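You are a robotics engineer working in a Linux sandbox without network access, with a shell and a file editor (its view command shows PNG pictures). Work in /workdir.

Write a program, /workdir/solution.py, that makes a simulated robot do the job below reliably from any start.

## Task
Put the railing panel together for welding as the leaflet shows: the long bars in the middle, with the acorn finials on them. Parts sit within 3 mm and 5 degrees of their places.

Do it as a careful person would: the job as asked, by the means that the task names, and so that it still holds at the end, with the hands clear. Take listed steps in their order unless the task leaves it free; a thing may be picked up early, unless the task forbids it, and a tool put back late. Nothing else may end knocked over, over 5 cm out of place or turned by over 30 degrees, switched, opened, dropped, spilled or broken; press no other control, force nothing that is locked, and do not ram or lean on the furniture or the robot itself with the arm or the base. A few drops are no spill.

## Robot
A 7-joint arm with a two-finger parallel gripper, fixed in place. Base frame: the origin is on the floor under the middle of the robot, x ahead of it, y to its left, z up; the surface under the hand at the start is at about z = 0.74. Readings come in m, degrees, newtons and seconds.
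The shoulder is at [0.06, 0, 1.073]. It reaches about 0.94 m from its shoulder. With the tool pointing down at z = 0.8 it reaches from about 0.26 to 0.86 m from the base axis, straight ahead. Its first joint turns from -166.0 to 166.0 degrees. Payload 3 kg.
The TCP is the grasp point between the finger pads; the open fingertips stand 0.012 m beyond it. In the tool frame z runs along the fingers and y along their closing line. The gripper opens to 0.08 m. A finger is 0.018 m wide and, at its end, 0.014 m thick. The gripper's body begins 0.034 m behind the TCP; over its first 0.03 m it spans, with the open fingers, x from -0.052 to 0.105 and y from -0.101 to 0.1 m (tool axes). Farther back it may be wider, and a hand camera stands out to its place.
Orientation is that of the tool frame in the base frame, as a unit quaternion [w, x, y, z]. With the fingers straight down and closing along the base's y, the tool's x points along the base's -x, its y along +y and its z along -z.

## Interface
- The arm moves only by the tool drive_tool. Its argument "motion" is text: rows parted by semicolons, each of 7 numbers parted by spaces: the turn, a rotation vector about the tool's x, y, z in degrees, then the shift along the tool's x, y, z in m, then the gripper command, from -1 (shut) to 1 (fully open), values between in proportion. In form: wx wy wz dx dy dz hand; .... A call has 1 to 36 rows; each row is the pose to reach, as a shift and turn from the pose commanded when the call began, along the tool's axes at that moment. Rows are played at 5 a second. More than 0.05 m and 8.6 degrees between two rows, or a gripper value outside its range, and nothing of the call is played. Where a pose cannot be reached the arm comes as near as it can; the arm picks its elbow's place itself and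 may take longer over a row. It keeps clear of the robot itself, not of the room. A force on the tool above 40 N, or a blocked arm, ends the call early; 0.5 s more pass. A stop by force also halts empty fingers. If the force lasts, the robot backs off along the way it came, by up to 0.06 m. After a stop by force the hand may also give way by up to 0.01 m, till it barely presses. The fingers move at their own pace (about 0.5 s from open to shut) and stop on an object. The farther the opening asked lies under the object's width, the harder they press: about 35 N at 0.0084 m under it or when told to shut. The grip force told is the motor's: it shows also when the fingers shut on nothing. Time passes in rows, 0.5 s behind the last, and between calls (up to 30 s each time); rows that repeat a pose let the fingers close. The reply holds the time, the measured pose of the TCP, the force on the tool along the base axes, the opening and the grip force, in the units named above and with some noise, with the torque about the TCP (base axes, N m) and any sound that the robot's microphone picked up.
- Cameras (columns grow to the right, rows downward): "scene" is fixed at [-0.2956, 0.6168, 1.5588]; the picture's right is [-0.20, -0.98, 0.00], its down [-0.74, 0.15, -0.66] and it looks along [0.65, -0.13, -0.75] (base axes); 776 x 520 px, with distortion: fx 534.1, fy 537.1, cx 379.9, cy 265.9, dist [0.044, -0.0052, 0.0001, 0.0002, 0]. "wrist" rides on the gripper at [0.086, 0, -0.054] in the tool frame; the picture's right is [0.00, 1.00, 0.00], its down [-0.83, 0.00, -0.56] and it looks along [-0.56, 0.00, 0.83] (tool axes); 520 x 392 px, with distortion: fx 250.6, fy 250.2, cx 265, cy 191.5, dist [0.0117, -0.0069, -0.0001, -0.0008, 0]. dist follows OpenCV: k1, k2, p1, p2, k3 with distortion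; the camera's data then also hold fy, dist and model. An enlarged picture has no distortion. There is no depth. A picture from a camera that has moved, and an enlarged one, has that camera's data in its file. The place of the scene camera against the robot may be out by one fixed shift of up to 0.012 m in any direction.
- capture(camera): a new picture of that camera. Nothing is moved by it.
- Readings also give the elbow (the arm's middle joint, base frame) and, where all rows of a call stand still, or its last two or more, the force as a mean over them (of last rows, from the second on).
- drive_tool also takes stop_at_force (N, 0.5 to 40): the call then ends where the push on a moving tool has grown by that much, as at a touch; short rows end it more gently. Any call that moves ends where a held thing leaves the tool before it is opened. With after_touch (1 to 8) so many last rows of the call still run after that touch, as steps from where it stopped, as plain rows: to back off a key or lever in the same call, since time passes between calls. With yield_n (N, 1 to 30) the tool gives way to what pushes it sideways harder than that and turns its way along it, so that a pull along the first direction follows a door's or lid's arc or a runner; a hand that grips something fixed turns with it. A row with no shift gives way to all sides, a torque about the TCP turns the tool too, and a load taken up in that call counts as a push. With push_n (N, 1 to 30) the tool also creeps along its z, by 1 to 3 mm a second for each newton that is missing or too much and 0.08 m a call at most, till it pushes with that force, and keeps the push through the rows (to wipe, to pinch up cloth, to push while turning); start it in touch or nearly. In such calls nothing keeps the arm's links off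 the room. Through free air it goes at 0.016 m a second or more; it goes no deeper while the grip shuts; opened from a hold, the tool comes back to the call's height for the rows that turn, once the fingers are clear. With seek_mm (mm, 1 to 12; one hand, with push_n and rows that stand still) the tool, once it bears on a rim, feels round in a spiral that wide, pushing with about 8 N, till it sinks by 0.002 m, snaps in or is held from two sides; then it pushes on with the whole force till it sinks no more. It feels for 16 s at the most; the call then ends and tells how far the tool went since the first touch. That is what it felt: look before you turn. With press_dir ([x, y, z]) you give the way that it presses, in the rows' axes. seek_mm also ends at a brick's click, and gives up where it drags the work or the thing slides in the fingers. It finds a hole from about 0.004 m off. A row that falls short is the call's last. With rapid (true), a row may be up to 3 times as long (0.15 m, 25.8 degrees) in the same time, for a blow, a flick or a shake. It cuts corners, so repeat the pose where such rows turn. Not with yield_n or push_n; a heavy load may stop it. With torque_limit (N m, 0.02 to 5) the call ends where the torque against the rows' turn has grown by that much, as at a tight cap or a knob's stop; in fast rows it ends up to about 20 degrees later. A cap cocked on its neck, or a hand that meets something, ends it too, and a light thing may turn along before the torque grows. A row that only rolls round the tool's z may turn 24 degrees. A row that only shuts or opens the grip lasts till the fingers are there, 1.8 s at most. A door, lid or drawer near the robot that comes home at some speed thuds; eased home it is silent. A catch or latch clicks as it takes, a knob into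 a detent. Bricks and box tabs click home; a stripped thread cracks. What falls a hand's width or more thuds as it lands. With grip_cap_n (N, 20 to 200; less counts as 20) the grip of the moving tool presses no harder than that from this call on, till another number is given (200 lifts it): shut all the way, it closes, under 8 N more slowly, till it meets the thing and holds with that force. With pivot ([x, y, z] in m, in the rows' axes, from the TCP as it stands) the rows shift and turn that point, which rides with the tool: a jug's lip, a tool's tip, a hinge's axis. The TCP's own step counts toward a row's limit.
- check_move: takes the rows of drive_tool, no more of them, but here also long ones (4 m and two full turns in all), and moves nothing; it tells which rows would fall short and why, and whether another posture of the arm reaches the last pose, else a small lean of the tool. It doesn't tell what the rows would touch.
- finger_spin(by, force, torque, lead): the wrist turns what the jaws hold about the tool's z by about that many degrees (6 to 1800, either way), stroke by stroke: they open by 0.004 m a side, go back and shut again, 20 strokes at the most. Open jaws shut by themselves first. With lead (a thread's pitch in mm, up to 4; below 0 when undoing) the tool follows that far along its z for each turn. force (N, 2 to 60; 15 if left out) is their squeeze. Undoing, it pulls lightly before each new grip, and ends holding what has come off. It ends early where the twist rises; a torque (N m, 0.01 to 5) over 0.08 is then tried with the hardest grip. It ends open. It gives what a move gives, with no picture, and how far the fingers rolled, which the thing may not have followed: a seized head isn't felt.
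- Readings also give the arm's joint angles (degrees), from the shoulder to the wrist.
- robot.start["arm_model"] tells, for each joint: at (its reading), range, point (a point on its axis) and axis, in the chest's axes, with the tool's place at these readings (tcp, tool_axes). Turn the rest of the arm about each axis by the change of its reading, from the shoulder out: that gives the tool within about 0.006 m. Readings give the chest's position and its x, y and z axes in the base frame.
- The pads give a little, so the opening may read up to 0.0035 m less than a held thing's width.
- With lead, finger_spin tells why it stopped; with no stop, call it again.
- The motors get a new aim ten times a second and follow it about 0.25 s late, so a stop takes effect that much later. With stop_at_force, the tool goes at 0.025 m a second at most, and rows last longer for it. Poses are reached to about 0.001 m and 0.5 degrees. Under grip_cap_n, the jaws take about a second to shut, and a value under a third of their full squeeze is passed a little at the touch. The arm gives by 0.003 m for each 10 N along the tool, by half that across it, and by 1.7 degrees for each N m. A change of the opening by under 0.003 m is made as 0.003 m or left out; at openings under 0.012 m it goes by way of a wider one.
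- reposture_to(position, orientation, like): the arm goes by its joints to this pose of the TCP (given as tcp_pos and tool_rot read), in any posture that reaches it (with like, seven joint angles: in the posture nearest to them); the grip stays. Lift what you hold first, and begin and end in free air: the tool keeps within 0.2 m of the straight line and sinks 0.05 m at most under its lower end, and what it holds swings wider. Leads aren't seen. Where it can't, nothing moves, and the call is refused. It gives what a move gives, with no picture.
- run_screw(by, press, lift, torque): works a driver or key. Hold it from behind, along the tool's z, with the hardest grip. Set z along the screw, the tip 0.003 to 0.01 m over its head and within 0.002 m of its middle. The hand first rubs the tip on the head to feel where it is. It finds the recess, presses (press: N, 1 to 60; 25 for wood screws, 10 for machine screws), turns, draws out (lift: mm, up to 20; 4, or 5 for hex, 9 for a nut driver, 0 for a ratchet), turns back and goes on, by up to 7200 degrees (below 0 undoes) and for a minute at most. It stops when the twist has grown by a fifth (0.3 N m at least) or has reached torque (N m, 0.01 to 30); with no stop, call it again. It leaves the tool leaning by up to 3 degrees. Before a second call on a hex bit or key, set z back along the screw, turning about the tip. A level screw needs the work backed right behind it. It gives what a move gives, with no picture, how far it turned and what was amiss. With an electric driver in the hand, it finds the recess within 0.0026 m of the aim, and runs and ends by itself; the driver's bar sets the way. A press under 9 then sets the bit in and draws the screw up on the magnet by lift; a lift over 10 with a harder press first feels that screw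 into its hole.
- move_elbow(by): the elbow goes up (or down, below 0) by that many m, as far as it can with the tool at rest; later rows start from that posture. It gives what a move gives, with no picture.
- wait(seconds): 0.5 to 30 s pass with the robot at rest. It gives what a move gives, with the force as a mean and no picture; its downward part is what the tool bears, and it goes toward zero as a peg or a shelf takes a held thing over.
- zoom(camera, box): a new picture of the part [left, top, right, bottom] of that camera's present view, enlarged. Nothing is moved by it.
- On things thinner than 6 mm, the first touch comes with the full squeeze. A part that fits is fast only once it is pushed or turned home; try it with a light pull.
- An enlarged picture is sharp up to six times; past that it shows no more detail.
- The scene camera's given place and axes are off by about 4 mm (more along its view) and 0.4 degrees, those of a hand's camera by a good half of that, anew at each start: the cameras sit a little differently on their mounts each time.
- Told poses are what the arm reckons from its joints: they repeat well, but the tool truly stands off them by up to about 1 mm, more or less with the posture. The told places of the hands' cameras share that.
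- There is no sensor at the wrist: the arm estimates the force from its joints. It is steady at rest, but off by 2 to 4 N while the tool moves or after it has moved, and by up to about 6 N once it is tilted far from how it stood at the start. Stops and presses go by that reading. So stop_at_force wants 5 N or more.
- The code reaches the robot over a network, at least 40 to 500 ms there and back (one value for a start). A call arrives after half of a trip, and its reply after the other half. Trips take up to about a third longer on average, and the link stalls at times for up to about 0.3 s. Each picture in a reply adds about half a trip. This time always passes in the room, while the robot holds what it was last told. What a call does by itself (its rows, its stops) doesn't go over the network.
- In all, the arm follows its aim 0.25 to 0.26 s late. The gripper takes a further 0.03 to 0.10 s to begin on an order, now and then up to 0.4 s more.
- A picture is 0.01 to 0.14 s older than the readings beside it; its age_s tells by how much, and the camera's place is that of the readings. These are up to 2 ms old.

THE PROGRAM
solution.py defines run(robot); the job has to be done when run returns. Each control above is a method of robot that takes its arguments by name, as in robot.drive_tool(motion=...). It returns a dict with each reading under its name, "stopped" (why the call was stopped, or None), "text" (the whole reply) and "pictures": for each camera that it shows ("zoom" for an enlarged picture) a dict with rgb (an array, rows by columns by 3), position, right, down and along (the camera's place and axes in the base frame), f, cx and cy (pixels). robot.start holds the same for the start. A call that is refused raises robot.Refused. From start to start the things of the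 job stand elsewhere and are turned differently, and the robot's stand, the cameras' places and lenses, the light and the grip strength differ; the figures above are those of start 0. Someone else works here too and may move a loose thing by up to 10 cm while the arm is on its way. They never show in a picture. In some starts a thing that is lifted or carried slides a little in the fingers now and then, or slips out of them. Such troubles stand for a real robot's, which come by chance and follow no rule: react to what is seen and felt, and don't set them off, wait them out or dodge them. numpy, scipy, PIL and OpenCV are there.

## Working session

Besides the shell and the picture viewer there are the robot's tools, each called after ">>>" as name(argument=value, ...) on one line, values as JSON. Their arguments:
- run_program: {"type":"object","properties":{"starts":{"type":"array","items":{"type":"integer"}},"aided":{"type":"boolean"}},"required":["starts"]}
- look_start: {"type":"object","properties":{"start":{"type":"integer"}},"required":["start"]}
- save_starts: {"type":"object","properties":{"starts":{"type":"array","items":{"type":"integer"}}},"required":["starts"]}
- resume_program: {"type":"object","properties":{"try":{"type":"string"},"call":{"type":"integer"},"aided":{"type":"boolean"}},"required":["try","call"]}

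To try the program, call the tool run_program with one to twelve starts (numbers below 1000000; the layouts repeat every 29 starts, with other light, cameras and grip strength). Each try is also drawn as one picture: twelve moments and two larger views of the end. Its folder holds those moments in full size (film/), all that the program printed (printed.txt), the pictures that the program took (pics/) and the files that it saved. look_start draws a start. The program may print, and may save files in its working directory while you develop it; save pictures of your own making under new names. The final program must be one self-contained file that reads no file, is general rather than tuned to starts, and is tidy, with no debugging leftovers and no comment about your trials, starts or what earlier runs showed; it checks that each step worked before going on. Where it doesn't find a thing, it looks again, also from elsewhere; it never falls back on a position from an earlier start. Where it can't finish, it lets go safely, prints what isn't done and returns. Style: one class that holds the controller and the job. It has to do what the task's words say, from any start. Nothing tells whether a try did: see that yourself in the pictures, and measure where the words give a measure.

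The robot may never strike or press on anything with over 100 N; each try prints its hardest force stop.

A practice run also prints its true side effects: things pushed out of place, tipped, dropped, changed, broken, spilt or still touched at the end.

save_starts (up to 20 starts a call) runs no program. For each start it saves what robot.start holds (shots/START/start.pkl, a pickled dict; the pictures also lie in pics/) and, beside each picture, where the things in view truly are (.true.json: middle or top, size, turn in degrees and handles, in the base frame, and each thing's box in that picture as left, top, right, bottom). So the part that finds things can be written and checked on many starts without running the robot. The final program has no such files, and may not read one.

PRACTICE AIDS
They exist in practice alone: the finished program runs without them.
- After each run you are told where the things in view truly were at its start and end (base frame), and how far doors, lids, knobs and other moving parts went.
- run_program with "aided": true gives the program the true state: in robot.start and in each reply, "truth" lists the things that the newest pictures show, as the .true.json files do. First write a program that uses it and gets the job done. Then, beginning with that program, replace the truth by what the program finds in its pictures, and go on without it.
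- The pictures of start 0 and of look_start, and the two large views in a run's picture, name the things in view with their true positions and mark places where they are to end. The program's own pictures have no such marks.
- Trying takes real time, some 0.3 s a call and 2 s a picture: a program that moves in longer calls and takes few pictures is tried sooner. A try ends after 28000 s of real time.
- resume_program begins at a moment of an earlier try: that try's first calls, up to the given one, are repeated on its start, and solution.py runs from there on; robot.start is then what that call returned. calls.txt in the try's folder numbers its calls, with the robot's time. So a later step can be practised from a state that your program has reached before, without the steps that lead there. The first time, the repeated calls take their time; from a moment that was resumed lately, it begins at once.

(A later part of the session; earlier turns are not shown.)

>>> run_program(starts=[23,246,209,68])

```text
start 23: the program ran to its end; ended at 996 s after 530 calls; force stops 0; side effects: none; picture: runs/036_start23/film.png
truly, at the start (base frame, m): railing base middle [0.485, 0.352, 0.758], turned 130.0 degrees; short round bar middle [0.127, 0.559, 0.82], turned -45.0 degrees; spacer sleeve middle [0.299, 0.481, 0.752], turned 89.0 degrees; ball finial middle [0.104, 0.65, 0.763], turned 23.0 degrees; long round bar middle [0.233, 0.665, 0.834], turned -45.0 degrees; spacer sleeve middle [0.262, 0.323, 0.752], turned 88.0 degrees; acorn finial middle [0.453, 0.541, 0.764], turned 21.0 degrees; long round bar middle [0.163, 0.594, 0.834], turned -45.0 degrees; spacer sleeve middle [0.388, 0.66, 0.752], turned 151.0 degrees; acorn finial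 middle [0.364, 0.613, 0.764], turned 9.0 degrees; short round bar middle [0.198, 0.629, 0.82], turned -45.0 degrees; spacer sleeve middle [0.171, 0.374, 0.752], turned 91.0 degrees; ball finial middle [0.627, 0.371, 0.763], turned -126.0 degrees; drilled rail middle [0.68, 0.217, 0.747], turned 42.0 degrees; drilled rail middle [0.508, 0.116, 0.747], turned 131.0 degrees; tube ring middle [0.85, 0.051, 0.764], turned -15.0 degrees
truly, at the end (base frame, m): railing base middle [0.485, 0.352, 0.758], turned 130.0 degrees; short round bar middle [0.549, 0.277, 0.824], turned -52.0 degrees; spacer sleeve middle [0.464, 0.377, 0.788], turned 54.0 degrees; ball finial middle [0.55, 0.277, 0.909], turned 18.0 degrees; long round bar middle [0.464, 0.377, 0.838], turned -50.0 degrees; spacer sleeve middle [0.549, 0.277, 0.788], turned 41.0 degrees; acorn finial middle [0.463, 0.377, 0.938], turned 47.0 degrees; long round bar middle [0.507, 0.327, 0.839], turned -50.0 degrees; spacer sleeve middle [0.421, 0.427, 0.788], turned -169.0 degrees; acorn finial middle [0.507, 0.326, 0.938], turned 5.0 degrees; short round bar middle [0.421, 0.427, 0.824], turned -49.0 degrees; spacer sleeve middle [0.507, 0.327, 0.788], turned 56.0 degrees; ball finial middle [0.422, 0.428, 0.909], turned -101.0 degrees; drilled rail middle [0.485, 0.351, 0.872], turned 130.0 degrees; drilled rail middle [0.486, 0.352, 0.808], turned 130.0 degrees; tube ring middle [0.443, 0.402, 0.84], turned 130.0 degrees

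start 246: the program ran to its end; ended at 1066 s after 550 calls; force stops 0; side effects: none; picture: runs/036_start246/film.png
truly, at the start (base frame, m): railing base middle [0.441, -0.142, 0.758], turned 34.0 degrees; short round bar middle [0.435, 0.355, 0.82], turned -90.0 degrees; spacer sleeve middle [0.354, 0.238, 0.752], turned 147.0 degrees; ball finial middle [0.555, 0.151, 0.763], turned 171.0 degrees; long round bar middle [0.585, 0.355, 0.834], turned -90.0 degrees; spacer sleeve middle [0.371, 0.401, 0.752], turned -138.0 degrees; acorn finial middle [0.431, 0.212, 0.764], turned 101.0 degrees; long round bar middle [0.485, 0.355, 0.834], turned -90.0 degrees; spacer sleeve middle [0.496, 0.098, 0.752], turned -9.0 degrees; acorn finial middle [0.633, 0.015, 0.764], turned 3.0 degrees; short round bar middle [0.535, 0.355, 0.82], turned -90.0 degrees; spacer sleeve middle [0.332, 0.328, 0.752], turned -178.0 degrees; ball finial middle [0.639, -0.065, 0.763], turned -176.0 degrees; drilled rail middle [0.682, -0.241, 0.747], turned -93.0 degrees; drilled rail middle [0.414, -0.314, 0.747], turned 175.0 degrees; tube ring middle [0.585, -0.509, 0.764], turned 10.0 degrees
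truly, at the end (base frame, m): railing base middle [0.441, -0.142, 0.758], turned 34.0 degrees; short round bar middle [0.359, -0.199, 0.824], turned -22.0 degrees; spacer sleeve middle [0.468, -0.123, 0.788], turned 17.0 degrees; ball finial middle [0.523, -0.087, 0.909], turned -151.0 degrees; long round bar middle [0.414, -0.161, 0.839], turned -146.0 degrees; spacer sleeve middle [0.414, -0.161, 0.788], turned 78.0 degrees; acorn finial middle [0.469, -0.124, 0.938], turned 90.0 degrees; long round bar middle [0.468, -0.124, 0.838], turned -131.0 degrees; spacer sleeve middle [0.359, -0.198, 0.788], turned -33.0 degrees; acorn finial middle [0.414, -0.161, 0.938], turned 7.0 degrees; short round bar middle [0.523, -0.086, 0.824], turned -100.0 degrees; spacer sleeve middle [0.523, -0.086, 0.788], turned 37.0 degrees; ball finial middle [0.359, -0.199, 0.909], turned -156.0 degrees; drilled rail middle [0.44, -0.143, 0.808], turned -145.0 degrees; drilled rail middle [0.441, -0.142, 0.872], turned -146.0 degrees; tube ring middle [0.387, -0.179, 0.84], turned 35.0 degrees

start 209: the program ran to its end; ended at 1027 s after 483 calls; force stops 0; side effects: none; picture: runs/036_start209/film.png
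truly, at the start (base frame, m): railing base middle [0.513, 0.298, 0.758], turned 142.0 degrees; short round bar middle [0.163, 0.594, 0.82], turned -45.0 degrees; spacer sleeve middle [0.387, 0.492, 0.752], turned -116.0 degrees; ball finial middle [0.308, 0.773, 0.763], turned -2.0 degrees; long round bar middle [0.269, 0.7, 0.834], turned -45.0 degrees; spacer sleeve middle [0.22, 0.747, 0.752], turned 155.0 degrees; acorn finial middle [0.522, 0.496, 0.764], turned 62.0 degrees; long round bar middle [0.198, 0.629, 0.834], turned -45.0 degrees; spacer sleeve middle [0.156, 0.513, 0.752], turned 161.0 degrees; acorn finial middle [0.358, 0.567, 0.764], turned 0.0 degrees; short round bar middle [0.233, 0.665, 0.82], turned -45.0 degrees; spacer sleeve middle [0.162, 0.448, 0.752], turned -129.0 degrees; ball finial middle [0.254, 0.551, 0.763], turned -61.0 degrees; drilled rail middle [0.349, 0.258, 0.747], turned -54.0 degrees; drilled rail middle [0.718, 0.195, 0.747], turned 37.0 degrees; tube ring middle [0.877, 0.231, 0.764], turned -139.0 degrees
truly, at the end (base frame, m): railing base middle [0.513, 0.298, 0.758], turned 142.0 degrees; short round bar middle [0.591, 0.237, 0.824], turned -38.0 degrees; spacer sleeve middle [0.539, 0.277, 0.788], turned -79.0 degrees; ball finial middle [0.308, 0.773, 0.763], turned -2.0 degrees; long round bar middle [0.487, 0.318, 0.838], turned -37.0 degrees; spacer sleeve middle [0.435, 0.358, 0.788], turned 71.0 degrees; acorn finial middle [0.522, 0.496, 0.764], turned 62.0 degrees; long round bar middle [0.539, 0.278, 0.838], turned -53.0 degrees; spacer sleeve middle [0.591, 0.237, 0.788], turned -13.0 degrees; acorn finial middle [0.358, 0.567, 0.764], turned 0.0 degrees; short round bar middle [0.435, 0.359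, 0.824], turned -38.0 degrees; spacer sleeve middle [0.487, 0.319, 0.788], turned 87.0 degrees; ball finial middle [0.254, 0.551, 0.763], turned -61.0 degrees; drilled rail middle [0.512, 0.298, 0.808], turned 142.0 degrees; drilled rail middle [0.718, 0.195, 0.747], turned 37.0 degrees; tube ring middle [0.442, 0.29, 0.75], turned -48.0 degrees
Setback: the ring is not seen at its place.
Setback: the hand cannot get at the ring.
Setback: the hand cannot get at the ring.
Setback: the hand cannot get at the ring.
Setback: the hand cannot get at the ring.
Setback: the hand cannot get at the ring.
Setback: the hand cannot get at the ring.
Setback: the hand cannot get at the ring.
Not done: ring, rail, ball finial, ball finial, acorn finial, acorn finial

start 68: the program ran to its end; ended at 1057 s after 597 calls; force stops 0; side effects: none; picture: runs/036_start68/film.png
truly, at the start (base frame, m): railing base middle [0.455, 0.326, 0.758], turned -133.0 degrees; short round bar middle [0.092, 0.665, 0.82], turned -45.0 degrees; spacer sleeve middle [0.002, 0.567, 0.752], turned -87.0 degrees; ball finial middle [0.497, 0.523, 0.763], turned 146.0 degrees; long round bar middle [0.198, 0.771, 0.834], turned -45.0 degrees; spacer sleeve middle [0.168, 0.54, 0.752], turned 146.0 degrees; acorn finial middle [0.344, 0.677, 0.764], turned -151.0 degrees; long round bar middle [0.127, 0.7, 0.834], turned -45.0 degrees; spacer sleeve middle [0.217, 0.513, 0.752], turned -102.0 degrees; acorn finial middle [0.238, 0.701, 0.764], turned -70.0 degrees; short round bar middle [0.163, 0.735, 0.82], turned -45.0 degrees; spacer sleeve middle [0.103, 0.563, 0.752], turned -151.0 degrees; ball finial middle [0.386, 0.602, 0.763], turned 71.0 degrees; drilled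 rail middle [0.627, 0.306, 0.747], turned 40.0 degrees; drilled rail middle [0.856, 0.208, 0.747], turned 67.0 degrees; tube ring middle [0.457, 0.144, 0.764], turned 28.0 degrees
truly, at the end (base frame, m): railing base middle [0.455, 0.326, 0.758], turned -133.0 degrees; short round bar middle [0.387, 0.254, 0.824], turned -43.0 degrees; spacer sleeve middle [0.433, 0.302, 0.788], turned -40.0 degrees; ball finial middle [0.387, 0.254, 0.909], turned 148.0 degrees; long round bar middle [0.478, 0.35, 0.838], turned -44.0 degrees; spacer sleeve middle [0.387, 0.254, 0.788], turned -152.0 degrees; acorn finial middle [0.478, 0.35, 0.938], turned -149.0 degrees; long round bar middle [0.433, 0.302, 0.838], turned -43.0 degrees; spacer sleeve middle [0.478, 0.35, 0.788], turned -159.0 degrees; acorn finial middle [0.433, 0.302, 0.938], turned -68.0 degrees; short round bar middle [0.523, 0.398, 0.824], turned -43.0 degrees; spacer sleeve middle [0.523, 0.398, 0.788], turned -25.0 degrees; ball finial middle [0.523, 0.398, 0.909], turned 73.0 degrees; drilled rail middle [0.455, 0.326, 0.808], turned 47.0 degrees; drilled rail middle [0.454, 0.326, 0.872], turned -133.0 degrees; tube ring middle [0.41, 0.279, 0.84], turned -135.0 degrees
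Setback: the sleeve slipped out of the fingers.
```

```bash
cd /workdir; for r in 23 246 68; do echo == $r; grep -E "TIPS|SKEW|misfit rail|misfit ball|misfit acorn|STOP|Setback|thuds" runs/036_start$r/out.txt | sed -E 's/ +/ /g; s/\[ /[/g' | cut -c1-150; done; awk '/===== ring/{f=1} f' runs/036_start209/out.txt | sed -E 's/ +/ /g; s/\[ /[/g' | cut -c1-200 | head -50
```

```text
== 23
[284 556s] misfit rail 0.3 [0.8, 0.81] [-0.9 -0.2 -0.1] [0. 0. 0.]
[371 722s] misfit rail 0.33 [0.84, 0.84] [-0.6 0.5 0.7] [0. 0. 0.1]
[375 729s] TIPS [0.2 -0.4] [-0.2 0. ] [0.2 0. ] [0.9 -0.5] base [484.8 351.3 740. ]
[379 736s] misfit rail 0.32 [0.85, 0.84] [-0.5 0.5 0.6] [0. 0. 0.1]
[379 736s] SKEW [-0.5 3. 0. ]
[383 742s] TIPS [0.4 -0.4] [-1.3 0.2] [-0. 0.3] [0.9 -0.4] base [484.8 351.7 740.1]
[387 749s] misfit rail 0.3 [0.8, 0.8] [-0.7 0.5 0.3] [0. 0. 0.1]
[391 756s] TIPS [0.3 -0.3] [-0.3 0. ] [-0.1 0.3] [0.7 -0.3] base [484.9 351.6 740.1]
[395 762s] misfit rail 0.28 [0.86, 0.86] [-0.6 0.5 0.4] [0. 0. 0.1]
[395 762s] SKEW [-2.9 -0.6 0. ]
[399 769s] TIPS [0.2 -0.5] [-0.1 0.1] [-0.1 0.1] [0.5 -0.5] base [484.9 351.6 740.1]
[403 776s] misfit rail 0.33 [0.83, 0.83] [-0.6 0.5 0.6] [0. 0. 0.1]
[407 782s] TIPS [0.3 -0.5] [-0.2 -0.3] [-0. 0.1] [0.7 -0.3] base [484.8 351.6 739.8]
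[411 789s] misfit rail 0.3 [0.82, 0.82] [-0.7 0.5 0.4] [0. 0. 0.]
[411 789s] SKEW [0.3 3. 0. ]
[415 796s] TIPS [0.3 -0.7] [-0.1 0.1] [-0.2 0.2] [0.7 -0.5] base [484.7 351.4 740.1]
[419 802s] misfit rail 0.28 [0.84, 0.84] [-0.5 0.5 0.5] [0. 0. 0.1]
[423 809s] TIPS [0.3 -0.6] [-0.2 0.4] [-0.1 0. ] [0.7 -0.6] base [484.8 351.6 740.1]
[427 815s] misfit rail 0.33 [0.8, 0.8] [-0.6 0.6 0.5] [0. 0. 0.]
[427 815s] SKEW [1.1 -2.8 0. ]
[431 822s] TIPS [0.2 -0.2] [-0.2 0.2] [-0.1 0.3] [0.8 -0.2] base [484.8 351.7 739.9]
[435 829s] misfit rail 0.34 [0.84, 0.84] [-0.5 0.7 0.5] [0. 0. 0.]
[439 836s] TIPS [0.3 -0.5] [-0.2 -0.1] [0. 0.2] [0.7 -0.4] base [484.7 351.5 740. ]
[461 879s] misfit ball finial 0.54 [0.71, 0.71] [-0.5 -1.1 1.1] [-0.2 0.2 0. ]
[483 913s] misfit ball finial 0.44 [0.66, 0.65] [0. -0.8 1. ] [0.1 -0.1 0. ]
[505 954s] misfit acorn finial 0.4 [0.86, 0.85] [-0.3 -0.5 1. ] [0.1 -0.3 -0. ]
[527 990s] misfit acorn finial 0.41 [0.81, 0.81] [0.7 0. 1. ] [-0.1 0. 0. ]
[530 996s] thuds []
== 246
[297 588s] misfit rail 0.37 [0.81, 0.81] [-0.9 0.2 -0.6] [0. 0. 0.4]
[390 774s] misfit rail 0.18 [0.78, 0.78] [-0.2 0.5 -0.2] [0. 0. 0.1]
[394 780s] TIPS [-0.3 0.3] [0.3 0.5] [0. 0.4] [0.6 0.9] base [441.9 -141.7 739.5]
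[398 787s] misfit rail 0.24 [0.8, 0.8] [-0.2 0.7 -0.2] [0. 0. 0.]
[398 787s] SKEW [-2.9 -0.8 0. ]
[402 794s] TIPS [-0. 0.2] [0.6 0.5] [0. 0.5] [0.1 0.9] base [441.6 -141.7 739.4]
[406 801s] misfit rail 0.25 [0.8, 0.79] [-0.2 0.7 -0.2] [0. 0. 0.]
[410 808s] TIPS [-0. 0.1] [0.6 0.5] [-0. 0.5] [0. 0.7] base [441.5 -142. 739.4]
[414 815s] misfit rail 0.25 [0.81, 0.8] [-0.2 0.7 -0.1] [0. 0. -0.]
[414 815s] SKEW [0.9 -2.9 0. ]
[418 822s] TIPS [-0. -0.1] [0.4 0.3] [-0.1 0.3] [1.1 0.7] base [441.5 -141.6 739.3]
[422 829s] misfit rail 0.21 [0.81, 0.81] [-0.1 0.6 -0.1] [0. 0. 0.]
[426 836s] TIPS [-0.2 0.5] [0.4 0.6] [0.1 0.6] [0.9 1. ] base [441.7 -141.8 739.2]
[430 842s] misfit rail 0.22 [0.83, 0.83] [-0.2 0.5 -0.4] [0. 0. -0.]
[430 842s] SKEW [-3. -0.1 0. ]
[434 850s] TIPS [-0.3 0.2] [0.2 0.4] [-0.1 0.3] [1. -1.] base [441.5 -141.7 739.4]
[438 856s] misfit rail 0.29 [0.8, 0.8] [-0.3 0.7 -0.4] [0. 0. 0.]
[442 863s] TIPS [-0.2 0.3] [0.4 0.6] [-0.1 0.6] [-0. 1.] base [441.7 -141.9 739.3]
[446 870s] misfit rail 0.29 [0.8, 0.81] [-0.2 0.8 -0.4] [0. 0. 0.]
[446 870s] SKEW [2.7 1.4 0. ]
[450 877s] TIPS [-0.1 0.1] [0.5 0.4] [0. 0.3] [1. -1.] base [441.6 -141.7 739.3]
[454 884s] misfit rail 0.27 [0.84, 0.84] [-0.2 0.7 -0.3] [0. 0. 0.]
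[458 891s] TIPS [-0.2 0. ] [0.3 0.5] [-0.2 0.4] [0.8 0.7] base [441.6 -141.5 739.4]
[480 932s] misfit ball finial 0.32 [0.71, 0.71] [-0.3 -0.7 0.6] [-0.3 0.2 0. ]
[502 972s] misfit ball finial 0.33 [0.7, 0.69] [0.9 -0.2 0.5] [-0. 0.2 -0. ]
[526 1019s] misfit acorn finial 0.41 [0.81, 0.8] [0.9 -0.4 0.8] [0.1 0.3 -0. ]
[547 1059s] misfit acorn finial 0.42 [0.76, 0.75] [0.8 -0.4 0.9] [0. 0.1 0. ]
[550 1066s] thuds []
== 68
Setback: the sleeve slipped out of the fingers.
[352 653s] misfit rail 0.09 [0.89, 0.89] [0. 0.2 0.2] [0. 0. 0.2]
[439 812s] misfit rail 0.62 [0.88, 0.89] [-1.6 0.7 0.4] [0. 0. 0.1]
[443 818s] TIPS [-0.8 0.5] [-1.3 0.6] [-0.9 0.1] [-0.4 0.1] base [456.8 325.6 740. ]
[447 824s] misfit rail 0.64 [0.88, 0.88] [-1.8 0.6 0.4] [0. 0. 0.1]
[447 824s] SKEW [-3. -0.2 0. ]
[451 831s] TIPS [-1. 0.7] [-1.4 0.9] [-1.2 0.8] [-0.7 0.5] base [456.8 325.5 739.8]
[455 837s] misfit rail 0.66 [0.89, 0.89] [-1.8 0.6 0.5] [0. 0. 0.]
[459 843s] TIPS [-0.8 0.6] [-1.4 0.8] [-1. 0.1] [-0.5 -0. ] base [456.8 325.6 739.9]
[463 849s] misfit rail 0.63 [0.87, 0.87] [-1.7 0.7 0.4] [0. 0. -0.]
[463 849s] SKEW [0.2 -3. 0. ]
[467 855s] TIPS [-1. 0.7] [-1.4 0.8] [-1.1 0.1] [-0.9 -0. ] base [456.5 325.7 739.8]
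[471 862s] misfit rail 0.66 [0.88, 0.88] [-1.8 0.7 0.5] [0. 0. -0.]
[475 868s] TIPS [-1. 0.8] [-1.5 0.8] [-1.2 0.7] [-1.1 0.6] base [456.6 325.6 739.8]
[479 874s] misfit rail 0.56 [0.86, 0.86] [-1.5 0.7 -0.1] [0. 0. 0.]
[479 874s] SKEW [-2.9 0.6 0. ]
[483 880s] TIPS [-1. 0.7] [-1.5 0.7] [-1.3 0.7] [-1. 0.6] base [456.7 325.6 739.8]
[487 886s] misfit rail 0.66 [0.86, 0.86] [-1.8 0.6 0.5] [0. 0. -0.]
[491 892s] TIPS [-0.8 0.5] [-1.3 1. ] [-1. 0.1] [-0.8 -0.1] base [456.8 325.6 739.9]
[495 898s] misfit rail 0.64 [0.86, 0.87] [-1.7 0.8 0.1] [0. 0. -0.]
[495 898s] SKEW [2.9 0.8 0. ]
[499 905s] TIPS [-1. 0.8] [-1.4 0.9] [-1.2 0.5] [-1.1 0.8] base [456.8 325.6 739.8]
[503 911s] misfit rail 0.59 [0.86, 0.86] [-1.6 0.7 0.2] [0. 0. -0.]
[507 917s] TIPS [-0.8 0.6] [-1.4 0.8] [-1.1 -0. ] [-1. 0.2] base [456.7 325.5 739.8]
[528 951s] misfit ball finial 0.25 [0.88, 0.88] [0.6 -0.4 -0.1] [-0.1 -0.2 0. ]
[550 983s] misfit ball finial 0.45 [0.65, 0.65] [-0. 0. 1.3] [0.1 0.6 0. ]
[571 1017s] misfit acorn finial 0.41 [0.64, 0.64] [-0.3 0.2 1.2] [-0.1 -0.4 -0. ]
[594 1052s] misfit acorn finial 0.49 [0.63, 0.63] [-0. 0.7 1.3] [-0.2 -0.1 0. ]
[597 1057s] thuds []
[296 555s] ===== ring 0.0
[296 555s] pick ring [797.7 29.5 763.9] z[0.29, 0.96, 0.0] h73 att [163.3 -0. -0. ] grip [-13. 26.5 0. ] rel [-38. -10. 0.] 0.0015 0.013
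[302 566s] feel True [0.3 0. -0.1] [-0.1, 1.2, 0.9]
[304 569s] gripped 0.0197 [0.98, 0.98, 0.96, 0.96]
[309 576s] load [-0.6 -0.2 1.8] [0.2 5.2 0. ] True 0.71
[309 576s] base [0. -0.1 -0.1] -0.02 tips [0. 0. 0.] [0.85, 0.0, 0.78]
[309 576s] release [142. -10.2 -0.2] 0.003 0.0145
[311 584s] feel True [0.5 -0.2 -0.2] [0.8, -0.6, -0.1]
[318 595s] misfit ring 0.72 [0.67, 0.68] [1.9 -0.4 0.9] [-0. 0. 0.3]
[318 595s] ===== ring -0.066
[318 595s] pick ring [655.8 355.4 763.9] z[0.15, 0.99, 0.0] h81 att [171.2 5. -0. ] grip [13. 21. 0.] rel [142. 15. -0.] 0.003 0.006
[324 605s] feel True [0.9 0.1 0.6] [0.3, -0.2, 0.6]
[326 608s] gripped 0.0197 [0.95, 0.96, 0.9, 0.88]
[330 612s] load [0.1 -0.3 0.5] [-0. 0.7 0. ] True 0.9
[330 612s] base [0.1 0.1 0.2] -0.01 tips [0. 0. 0.] [0.74, 0.0, 0.78]
[330 612s] release [142. 14.3 0. ] 0.003 0.0059
[332 620s] feel True [0.6 0.5 -0.6] [0.9, 0.2, -0.9]
[339 631s] misfit ring 0.42 [0.67, 0.66] [-0.4 -1. 0.6] [0. -0. 1.7]
[339 631s] ===== ring 0.066
[339 631s] pick ring [876.2 231.2 763.9] z[-0.65, 0.76, 0.0] h131 att [220.8 -20. -0. ] grip [13. 21. 0.] rel [-38.1 15. 0. ] 0.003 0.006
[345 640s] feel True [-0.1 0.1 -0.5] [1.1, 0.3, -0.7]
[347 643s] gripped 0.0197 [0.93, 0.93, 0.95, 0.95]
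[351 650s] load [-0.6 0.5 -0.4] [-0.1 0.5 -0. ] True 0.87
[351 650s] base [-0.3 -0. 0.4] 0.03 tips [0. 0. 0.] [0.74, 0.71, 0.0]
[351 650s] release [-38. 14.5 0.1] 0.003 0.0065
[353 658s] feel True [0.2 -0.3 -0.8] [-0.4, -0.1, -0.2]
[360 669s] misfit ring inf [0.12, 0.15] [-0.4 6.6 1.1] [-0. -0. -0.7]
Setback: the ring is not seen at its place.
[378 708s] study [306. 774. 754.9] ['ball finial [307. 772.8 763.4] z[0.0, 0.0, 1.0] h0'] [0.78]
[382 716s] study [435. 312. 754.9] ['ring [440.6 289.5 749.9] z[0.0, 0.0, 1.0] h0'] [0.69]
[382 716s] survey cpu 86 missing {} ['leaflet', 'tray', 'rack'] base [512.5 297.6 739.9] z[0.0, 0.0, 1.0] h142
 rail 717 195; acorn 521 496; acorn 356 567; ball 254 550; ball 307 773; ring(toppled) 441 289
[382 716s] ===== ring 0.066
[382 716s] push ring [440.6 289.5 749.9] z[0.0, 0.0, 1.0] h0
[382 716s] plan None
Setback: the hand cannot get at the ring.
[398 759s] survey cpu 100 missing {} ['leaflet', 'tray', 'rack'] base [512.8 297.7 739.8] z[0.0, 0.0, 1.0] h142
 rail 717 195; acorn 521 496; acorn 356 567; ball 254 550; ball 307 773; ring(toppled) 441 289
[398 759s] ===== ring 0.066
[398 759s] withdraw [67.9, 19.2, 59.9, 104.8, -39.6, 74.6, -64.0]
[400 770s] push ring [440.6 289.5 749.9] z[0.0, 0.0, 1.0] h0
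[400 770s] plan None
Setback: the hand cannot get at the ring.
[418 823s] study [432. 309. 754.9] ['ring [440.5 289.7 749.9] z[0.0, 0.0, 1.0] h0'] [0.68]
[418 823s] survey cpu 121 missing {} ['leaflet', 'tray', 'rack'] base [512.8 297.7 739.9] z[0.0, 0.0, 1.0] h142
 rail 717 195; acorn 521 496; acorn 356 567; ball 254 550; ball 307 773; ring(toppled) 440 290
[418 823s] ===== ring 0.066
[418 823s] push ring [440.5 289.7 749.9] z[0.0, 0.0, 1.0] h0
[418 823s] plan None
Setback: the hand cannot get at the ring.
```

View /workdir/runs/036_start209/film.png

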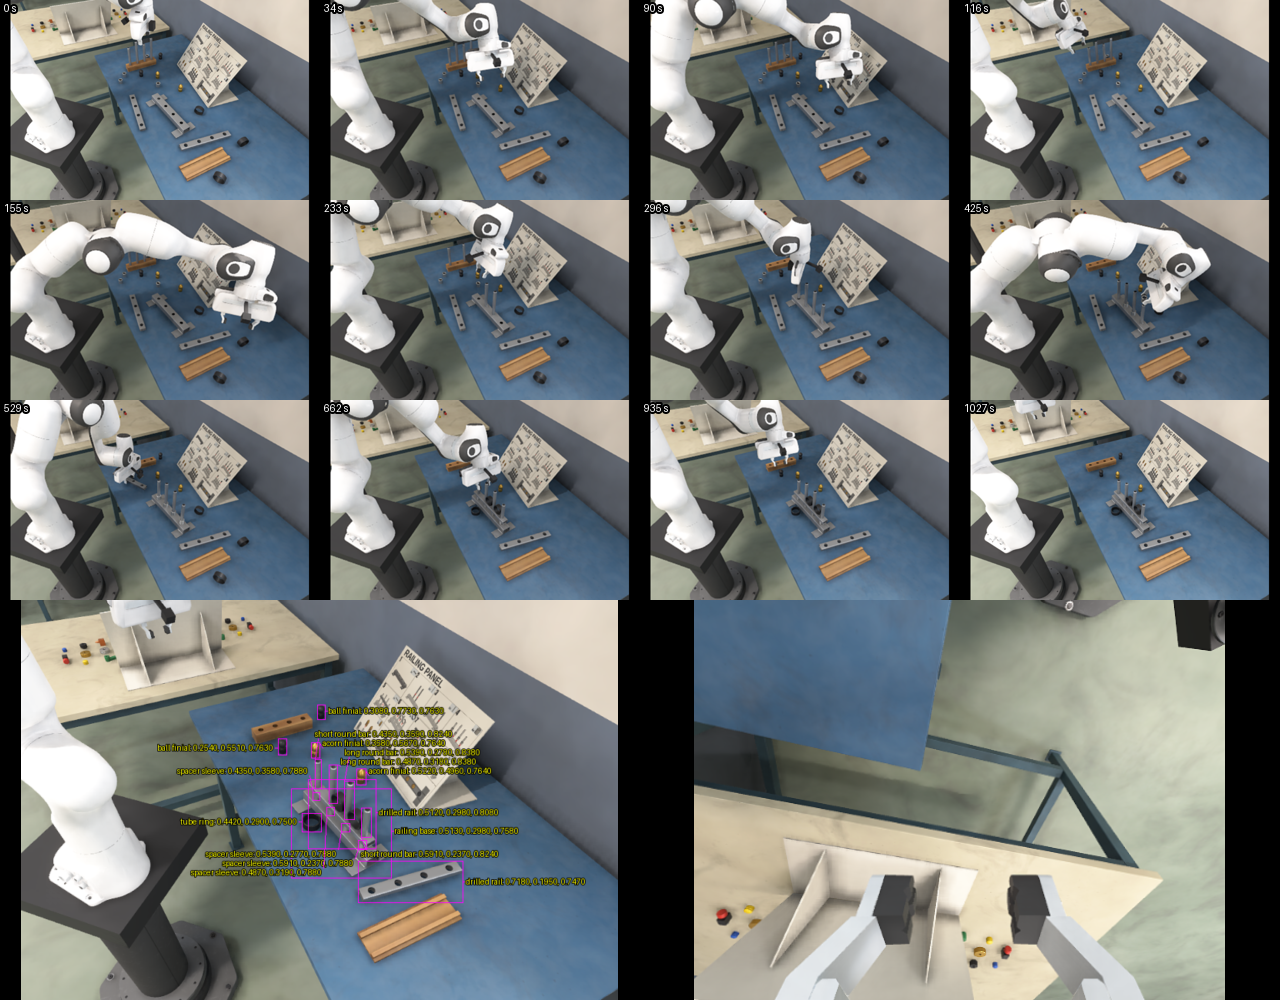

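```bash
cd /workdir; cat > t87.py <<'EOF'
import glob,re
num=r'-?\d+\.?\d*(?:e-?\d+)?'
rows=[]
for f in sorted(glob.glob('runs/0[1-3][0-9]_*/out.txt')):
    run=f.split('/')[1]
    if int(run[:3])<19: continue
    cur=None
    for l in open(f):
        l=re.sub(r' +',' ',l).replace('[ ','[')
        if '=====' in l: cur=dict(run=run,x=l.split()[-1]) if 'ring' in l else None
        if cur is None: continue
        if 'pick ring' in l: cur['grip']=re.search(r'grip (\[.*?\])',l).group(1); cur['load']=''
        if ' load ' in l: cur['load']=' '.join(re.findall(r'\[.*?\]',l)[1:3])
        if ' release ' in l: cur['rel']=l.split('release')[1].strip(); cur['call']=l.split()[0]
        if ' feel ' in l: cur['feel']=l.split('feel')[1].strip()
        if 'misfit ring' in l and 'rel' in cur:
            m=l.split('misfit ring')[1].strip(); rows.append({**cur,'m':float(m.split()[0]),'mm':' '.join(re.findall(r'\[.*?\]',m)[1:])}); cur.pop('rel')
print(len(rows))
for x in ('0.0','-0.066','0.066'):
    R=[r for r in rows if r['x']==x]
    print(x,len(R),sum(r['m']>0.8 for r in R))
for r in rows:
    if r['m']>0.8 or r['x']=='0.066': print('*' if r['m']>0.8 else ' ',r['run'][:3]+r['run'][9:],r['x'],r['grip'],r['rel'],'|',r['load'],'|',r['feel'],'|',r['m'],r['mm'])
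EOF
python3 t87.py | cut -c1-215
```

```text
173
0.0 56 1
-0.066 58 3
0.066 59 6
  019100 0.066 [13. 21. 0.] [229.5 14.5 0.2] 0.003 0.0063 | [0.1 0.3 -0.2] [-0.2 0.5 0. ] | True [0.5 0.5 0. ] [-0.9, 1.6, 0.6] | 0.28 [-0.6 -0.6 0.2] [-0. -0. 0.3]
  01925 0.066 [13. 21. 0.] [215.1 14.5 -0. ] 0.003 0.0054 | [-0.5 0.2 0.7] [0. 0.5 0. ] | True [0.4 0.3 -0. ] [-1.2, -1.1, 0.6] | 0.35 [-1. 0.2 0.1] [0. 0. -0.5]
* 01926 0.066 [13. 21. 0.] [230.6 14.9 -0.1] 0.003 0.0042 | [-1.7 -0.4 1.5] [0.1 -4.9 -0. ] | True [0.4 0.6 -0.4] [2.5, 0.8, 1.6] | 2.57 [-0. -7.7 0.1] [0. -0. -7.2]
  01926 0.066 [-13. 26.5 0. ] [230.8 4.9 0.8] 0.003 0.0047 | [-0.5 0.1 1. ] [-0.8 0.1 0.1] | True [0.2 0.3 -0.3] [2.1, 0.3, 0.4] | 0.27 [0.3 0.2 0.7] [0. 0. -0.4]
  01927 0.066 [13. 21. 0.] [-85.2 14.6 0.2] 0.003 0.005 | [-1.2 0. 0.9] [-0.2 0.4 0. ] | True [0.4 -0.1 0.5] [-0.7, -2.0, -0.7] | 0.54 [1.5 -0.6 -0.2] [0. -0. 0.1]
  01928 0.066 [13. 21. 0.] [-59.5 14.2 0.2] 0.003 0.0066 | [0.2 -0.6 0.1] [-0.2 0.8 -0. ] | True [-0.3 -0.1 -0.6] [-0.5, 1.1, 1.9] | 0.46 [1.3 -0. 0.5] [-0. 0. -0.6]
  01989 0.066 [13. 21. 0.] [242.8 15.2 0.2] 0.003 0.003 | [-0.3 0. 2.8] [-0.2 -0.2 0. ] | True [0.7 -0.1 -0.5] [0.8, -1.4, 1.2] | 0.51 [-0.7 -1.4 0.1] [-0. -0. -0.2]
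  01992 0.066 [13. 21. 0.] [-44.7 15.3 0.3] 0.003 0.0061 | [-0. -0.8 -0.1] [-0.3 -0.3 -0. ] | True [0.1 0.2 -0.4] [-0.4, 0.1, -0.9] | 0.23 [-0.2 0.7 -0. ] [0. -0. -0.]
  01995 0.066 [13. 21. 0.] [234.6 14.5 0.3] 0.003 0.006 | [0.8 0.2 0.1] [-0.3 0.5 0. ] | True [-0.4 0.4 -0.2] [1.3, 0.8, 2.4] | 0.19 [0.5 0.1 0.3] [0. -0. 0.5]
  02115 0.066 [13. 21. 0.] [251.5 14.6 0.1] 0.003 0.0047 | [-0. -0. 1.1] [-0.1 0.4 0. ] | True [0.1 -0.3 -0.5] [0.0, 1.1, 2.2] | 0.28 [-0.1 -0.7 0.5] [0. 0. -0.2]
  02118 0.066 [13. 21. 0.] [-47.4 14.6 -0.1] 0.003 0.0053 | [-1. -0.1 0.7] [0.1 0.4 -0. ] | True [0.3 0. -0.3] [1.7, -0.9, 1.4] | 0.16 [-0.1 -0.4 -0.2] [0. -0. 0.7]
  02119 0.066 [13. 21. 0.] [-26.3 15.5 -0.1] 0.003 0.0061 | [0.3 -0.1 -0.1] [0.1 -0.5 0. ] | True [0.5 0.1 0.3] [-0.3, -0.9, 0.5] | 0.29 [0.9 -0. 0.1] [0. -0. -0.4]
  02155 0.066 [13. 21. 0.] [230.8 12.1 0.3] 0.003 0.0093 | [-0.1 0.2 1.4] [-0.3 -2.1 0. ] | True [-0.1 0.4 -0. ] [0.4, -0.3, 2.1] | 0.35 [-0.8 0.4 0.5] [-0. -0. -0.4]
  02520 0.066 [-13. 21. 0.] [-25.4 5. -0.3] 0.003 0.0109 | [-1. 0.1 0.3] [0.3 0. -0. ] | True [-0.1 0.2 -0.4] [-0.2, 0.8, 2.0] | 0.27 [0.6 0.1 0.5] [-0. -0. 0.4]
  02521 0.066 [13. 21. 0.] [-47.5 14.4 0.2] 0.003 0.0058 | [-0.3 -0.2 0.4] [-0.3 0.6 0. ] | True [0. -0.3 -0.3] [0.8, 1.4, -0.2] | 0.46 [0.8 1.1 -0. ] [-0. -0. 1.3]
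  02522 0.066 [13. 21. 0.] [-41.6 14.3 0.1] 0.003 0.007 | [0.6 -0.2 -0.3] [-0.1 0.7 0. ] | True [0.1 0.3 0.1] [0.6, -0.8, -3.1] | 0.35 [-0.7 0.6 0.6] [-0. -0. -0.7]
  02523 0.066 [13. 21. 0.] [-49.6 14.6 0.2] 0.003 0.0056 | [-0.6 -0. 0.4] [-0.2 0.4 0. ] | True [0.4 0.6 -0.2] [0.1, -1.8, -1.5] | 0.21 [-0.4 -0.3 0.4] [-0. -0. 0.7]
* 02524 -0.066 [-13. 21. 0.] [207.6 -19.8 0.5] 0.003 0.0144 | [-0.2 1.2 -0. ] [-0.5 -0.2 0.1] | True [0.1 0.1 0. ] [0.9, 1.4, 1.6] | 0.98 [-0.5 1. 0.2] [0. 0. -4.9]
  02524 0.066 [13. 21. 0.] [207.7 15.2 -0. ] 0.003 0.0064 | [0. 0.4 -0.4] [0. -0.2 0. ] | True [0.2 0.4 -0.1] [-1.4, 0.1, 0.0] | 0.16 [-0.2 -0.4 0.1] [-0. -0. -0.5]
  02545 0.066 [13. 21. 0.] [-54.5 15.1 0.2] 0.003 0.0049 | [-1.7 0.4 0.9] [-0.2 4.9 0. ] | True [-0.1 -0. 0.1] [0.8, -3.2, -1.1] | 0.31 [0.8 0.4 0.1] [0. -0. 0.3]
  02548 0.066 [13. 21. 0.] [-26.4 14.4 -0. ] 0.003 0.0073 | [0.3 0.5 -0.8] [0. 0.6 0. ] | True [0.1 0.1 0.5] [0.1, -0.6, 0.2] | 0.59 [1.2 -1.3 0.3] [-0. -0. 0.2]
  02641 0.066 [13. 21. 0.] [-53.4 15.4 0.3] 0.003 0.0052 | [-0.5 0.1 0.7] [-0.3 -0.4 0.1] | True [-0.1 -0.1 0.2] [0.9, 1.4, 1.0] | 0.29 [0.8 -0.2 -0.2] [-0. -0. -0.2]
  02644 0.066 [13. 21. 0.] [251.5 15.4 0.2] 0.003 0.0051 | [0.3 -0.1 0.8] [-0.2 -0.4 0. ] | True [0.2 -0. 0.1] [-0.9, -0.5, 0.0] | 0.23 [-0.7 0.1 -0.1] [0. -0. 0.]
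  02647 0.066 [13. 21. 0.] [-47.5 15.5 -0.1] 0.003 0.005 | [-0.8 -0.4 0.9] [0.1 -0.5 -0. ] | True [0. 0.3 0. ] [0.1, 2.0, -1.3] | 0.23 [-0.5 0.5 0.2] [0. -0. 0.1]
  02649 0.066 [-13. 21. 0.] [-25.4 5.3 -0.3] 0.003 0.0117 | [-0.1 -0.4 -0.3] [0.3 -0.3 -0.1] | True [0.3 -0.1 -0.2] [-0.6, -0.3, -1.1] | 0.22 [0.1 0.1 0.6] [-0. -0. 0.1]
  02650 0.066 [13. 21. 0.] [-47.8 15.5 0.2] 0.003 0.0054 | [0. -0.6 0.6] [-0.2 -0.5 -0. ] | True [-0.1 0.1 0.2] [0.4, 0.7, 1.0] | 0.29 [0.8 0.2 0.2] [-0. 0. 0.7]
* 02651 0.066 [13. 21. 0.] [-41.8 14.9 -0.2] 0.0015 0.0063 | [1.9 -0.7 -2. ] [0.2 20.1 0. ] | True [0.2 -0.1 0.6] [-1.1, -1.3, 0.9] | 1.32 [-0.3 -4. -0.3] [0. -0. -1.8]
  02651 0.066 [-13. 26.5 0. ] [-41.9 4.7 -0.8] 0.003 0.0062 | [1. -0.4 -0.7] [0.8 0.3 -0.1] | True [-0.1 0.2 -0.7] [-1.4, -0.8, 1.2] | 0.42 [1.2 -0.1 0.2] [-0. -0. 1.]
  02652 0.066 [13. 21. 0.] [-49.4 15.5 0.1] 0.003 0.0059 | [-0.2 -0.2 0.2] [-0.1 -0.5 0. ] | True [-0.2 0.3 0. ] [-0.6, 1.1, 0.7] | 0.15 [-0.4 -0. -0.2] [-0. 0. -0.3]
  02675 0.066 [13. 21. 0.] [-25.4 15.5 0.2] 0.003 0.0066 | [0.5 -0.3 0.8] [-0.2 -0.5 -0. ] | True [-0.3 0.2 -0.2] [1.3, 1.7, 1.1] | 0.34 [0.9 0.4 -0.1] [-0. 0. 0.4]
  02712 0.066 [13. 21. 0.] [-53.5 15.6 -0.1] 0.003 0.006 | [-0.9 -0. 0.1] [0.1 4.4 0. ] | True [-0.2 0.1 0.4] [1.0, 0.0, -0.1] | 0.14 [-0.1 -0.3 0.3] [0. -0. 0.1]
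* 02714 -0.066 [13. 21. 0.] [214.5 -60. -0.1] 0.003 0.0006 | [-1.1 0.2 1.6] [0.1 5. 0. ] | True [-0.2 -0.1 0. ] [1.6, 0.2, 3.4] | 0.88 [-2.6 0.2 0.3] [0. -0. -0.9]
  02714 0.066 [13. 21. 0.] [214.3 15.3 -0.3] 0.0015 0 | [0.3 0.2 4.1] [0.3 -0.3 -0. ] | False [0.5 -0.2 1.2] [-0.4, 0.8, -1.4] | 0.34 [-0.9 -0.2 0.4] [0. 0. -0.1]
  02753 0.066 [13. 21. 0.] [207.4 15.5 -0.2] 0.003 0.0051 | [-0.6 -0.1 0.9] [0.2 -0.5 -0. ] | True [0.2 -0.2 -0.4] [-1.3, 0.9, 0.0] | 0.38 [-0.5 1. -0.2] [-0. -0. 0.]
  02754 0.066 [13. 21. 0.] [215.3 17.1 0.2] 0.003 0.0044 | [-2.4 0.3 2.1] [-0.2 -2.1 0. ] | True [0.5 0.3 0. ] [0.2, -0.4, -0.3] | 0.25 [-0.7 0.3 -0.2] [0. 0. 0.2]
  02756 0.066 [13. 21. 0.] [-85. 14.4 0.3] 0.003 0.0056 | [-0.6 0.5 0.8] [-0.3 0.6 0. ] | True [-0.4 -0.3 0. ] [-0.3, -1.1, 1.0] | 0.56 [1.6 0.4 -0.1] [-0. 0. 0.1]
  0276 0.066 [13. 21. 0.] [-37.9 12.2 0.4] 0.003 0.0102 | [0.5 0.5 0.4] [-0.4 -2.2 0.1] | True [-0.3 0.2 -0.3] [1.0, 1.9, 0.0] | 0.33 [-0.5 -0.9 0. ] [-0. 0. -0.]
  0277 0.066 [13. 21. 0.] [223.9 15.6 -0. ] 0.0015 0.0042 | [0.8 -0.4 0.3] [0. -0.6 0. ] | True [0.7 0.2 -0.4] [-0.4, -0.9, 0.8] | 0.3 [-0.6 -0.5 0.5] [-0. -0. 0.]
  0278 0.066 [13. 21. 0.] [234.4 14.8 0. ] 0.003 0.006 | [-0.1 0.7 -0.3] [-0. 0.2 0. ] | True [-0.1 0.3 0.3] [-0.5, -1.4, -1.0] | 0.27 [0.5 0.6 0.3] [0. 0. 0.6]
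  0279 0.066 [13. 21. 0.] [199.9 14.7 0.2] 0.003 0.0054 | [-0.3 -0.4 0.3] [-0.3 0.3 0. ] | True [-0.3 0.1 -0.4] [0.0, -0.1, 1.6] | 0.27 [-0.8 -0.3 0.1] [-0. 0. 0.4]
* 030118 0.066 [13. 21. 0.] [242.7 12.8 0. ] 0.003 0.0083 | [-0.6 0.4 1. ] [-0. 2.2 0. ] | True [-0.4 0.2 -0.6] [-0.1, -1.3, 1.4] | 3.14 [-1. -9.3 0.6] [0. -0. -4.1]
  030118 0.066 [13. 26.5 0. ] [242.7 15.1 -0.1] 0.003 0 | [-1.3 0.4 1.1] [0.1 -0.1 0. ] | True [0.1 0.1 0.8] [1.0, 1.1, 1.4] | 0.38 [1. -0.6 0.1] [0. -0. -0.1]
  030127 0.066 [13. 21. 0.] [-89.6 14.3 -0.1] 0.003 0.0056 | [-0.3 -0.3 0.9] [0.1 0.7 -0. ] | True [0.6 0.1 -0.2] [2.1, -0.1, 0.9] | 0.13 [-0.3 -0.2 -0. ] [-0. 0. -0.2]
  03058 0.066 [13. 21. 0.] [-35.9 15.4 0.1] 0.003 0.0055 | [-0.1 0.1 0.5] [-0.1 -0.4 0. ] | True [0.3 0.1 -0.4] [-1.2, 0.1, -0.4] | 0.37 [-0.8 -0.7 0.2] [0. -0. 0.2]
* 03059 0.066 [13. 21. 0.] [180.3 15.2 0.4] 0.003 0.005 | [-1.1 0.1 0.8] [-0.5 -0.2 0.1] | True [0.1 -0.1 -0.4] [0.1, 1.2, 1.1] | 2.18 [-1.5 6.4 0. ] [-0. 0. 2.7]
  03059 0.066 [13. 30. 0.] [180.1 15. -0.1] 0.003 0 | [-0.9 -0.1 2.3] [0.1 -0. -0. ] | True [0.2 -0. -0.1] [0.4, 2.7, 1.8] | 0.4 [-1.2 0.1 0. ] [-0. 0. 0.]
  03068 0.066 [13. 21. 0.] [226.7 14.4 -0. ] 0.003 0.0051 | [-0.6 -0. 1.2] [0. 0.6 -0. ] | True [0.5 -0.2 0.1] [-1.7, -0.3, 1.2] | 0.33 [-0.7 -0.6 0.5] [-0. 0. -0.5]
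  03071 0.066 [13. 21. 0.] [229.6 15.3 0.1] 0.003 0.0046 | [0.1 -0.3 1.2] [-0.1 -0.3 0. ] | True [-0.2 -0.3 -0. ] [0.1, 1.5, 1.0] | 0.11 [-0.2 0.3 0. ] [0. -0. 0.2]
  03074 0.066 [13. 21. 0.] [-54.8 14.2 0.1] 0.003 0.0058 | [1.5 -0.3 0.9] [-0.2 0.8 0. ] | True [-0.2 -0. 0.7] [1.3, -0.1, 0.1] | 0.26 [0.7 0.2 -0.2] [-0. -0. -0.1]
* 034202 0.0 [-13. 26.5 0. ] [-59.7 -10. -0.1] 0.0015 0.0135 | [-0.3 -0.3 -0.1] [0.1 0. -0. ] | True [0.2 0.4 0.4] [2.8, 0.4, -1.8] | 0.88 [2.6 -0.6 0.2] [-0. -0. 0.1]
  034202 0.066 [13. 21. 0.] [-59.6 14.9 0.2] 0.003 0.005 | [-0.2 -0. 0.7] [-0.3 -4.9 0. ] | True [0. 0.5 -0. ] [0.2, 1.0, 2.2] | 0.65 [-0.5 -1.9 0.3] [0. -0. -0.]
  034211 0.066 [13. 21. 0.] [234.3 15.5 0.1] 0.003 0.0061 | [-0.6 -0.2 -0.1] [-0.1 -0.5 0. ] | True [-0.2 -0.3 0. ] [0.0, -0.5, -1.7] | 0.27 [-0.4 -0.7 0.3] [0. 0. 0.4]
  034227 0.066 [13. 21. 0.] [207.7 14.3 -0.2] 0.003 0.0059 | [-1.8 -0.5 0.6] [0.2 0.7 -0. ] | True [0.3 -0.7 0.3] [-0.8, -0.1, -2.1] | 0.38 [-0.2 1.1 -0.1] [-0. -0. 0.5]
  034228 0.066 [13. 21. 0.] [215.2 14.9 -0. ] 0.003 0.0044 | [-1.3 0.1 1.3] [0. 0.1 0. ] | True [0.1 0.2 -0.3] [-0.5, -0.2, -0.8] | 0.3 [-0.7 0.6 -0.2] [-0. -0. 0.5]
* 034233 -0.066 [13. 21. 0.] [0.1 14.7 0.1] 0.003 0.0067 | [0.9 0.6 -0.8] [-0.1 0.3 0.1] | True [0.6 0.4 0.3] [0.0, 0.2, -1.2] | 0.84 [-1.4 1.8 1.2] [-0. 0. -0.2]
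  034233 0.066 [13. 21. 0.] [180.1 14.3 -0.1] 0.003 0.007 | [1.2 0. -0.4] [0.1 0.7 0. ] | True [0.5 0.2 -0. ] [2.1, 1.5, 1.3] | 0.57 [0.3 -1.2 1.1] [0. 0. -1.]
* 034246 0.066 [13. 21. 0.] [214.2 15.4 -0.1] 0.003 0.0042 | [-2.1 0.2 1.7] [0.2 -0.4 0. ] | True [0. -0.4 -0.5] [0.0, 0.8, 0.5] | 3.36 [-2. -9.9 -0.4] [0. 0. -4.2]
  034246 0.066 [13. 30. 0.] [214.2 14.9 -0.2] 0.003 0 | [-1.3 0.2 0.9] [0.2 0.1 0. ] | False [0.4 0.2 0.7] [1.4, -0.2, 0.8] | 0.59 [-1.7 -0.2 0.3] [-0. -0. -0.1]
  034259 0.066 [13. 21. 0.] [-85.2 14.9 0.2] 0.003 0.0055 | [-2.1 -0.2 0.2] [-0.2 0.1 0. ] | True [0.5 -0.1 -0.3] [-0.3, 0.3, 0.4] | 0.46 [1.2 -0.6 0.2] [-0. 0. 0.1]
* 036209 0.066 [13. 21. 0.] [-38. 14.5 0.1] 0.003 0.0065 | [-0.6 0.5 -0.4] [-0.1 0.5 -0. ] | True [0.2 -0.3 -0.8] [-0.4, -0.1, -0.2] | inf [-0.4 6.6 1.1] [-0. -0. -0.7]
  03623 0.066 [13. 21. 0.] [-49.6 14.5 0.1] 0.003 0.0058 | [-0.3 -0.2 0.3] [-0.1 0.5 0. ] | True [0.5 -0.3 -0.7] [0.4, -1.4, -1.9] | 0.37 [-0.8 -0. 0.8] [0. 0. 0.]
  036246 0.066 [13. 21. 0.] [214.3 17.1 0.2] 0.003 0.0064 | [-1.2 0.2 1.1] [-0.2 -2.1 0. ] | True [0. -0.3 0.5] [0.2, 0.9, -0.7] | 0.29 [0.8 -0.3 -0.2] [0. 0. 0.4]
  03668 0.066 [13. 21. 0.] [226.6 14.4 -0.2] 0.003 0.0056 | [-0.4 -0.2 0.7] [0.2 0.6 -0. ] | True [0. -0.5 0. ] [0.0, -0.8, 1.2] | 0.21 [-0.5 0. 0.3] [0. 0. -0.4]
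```

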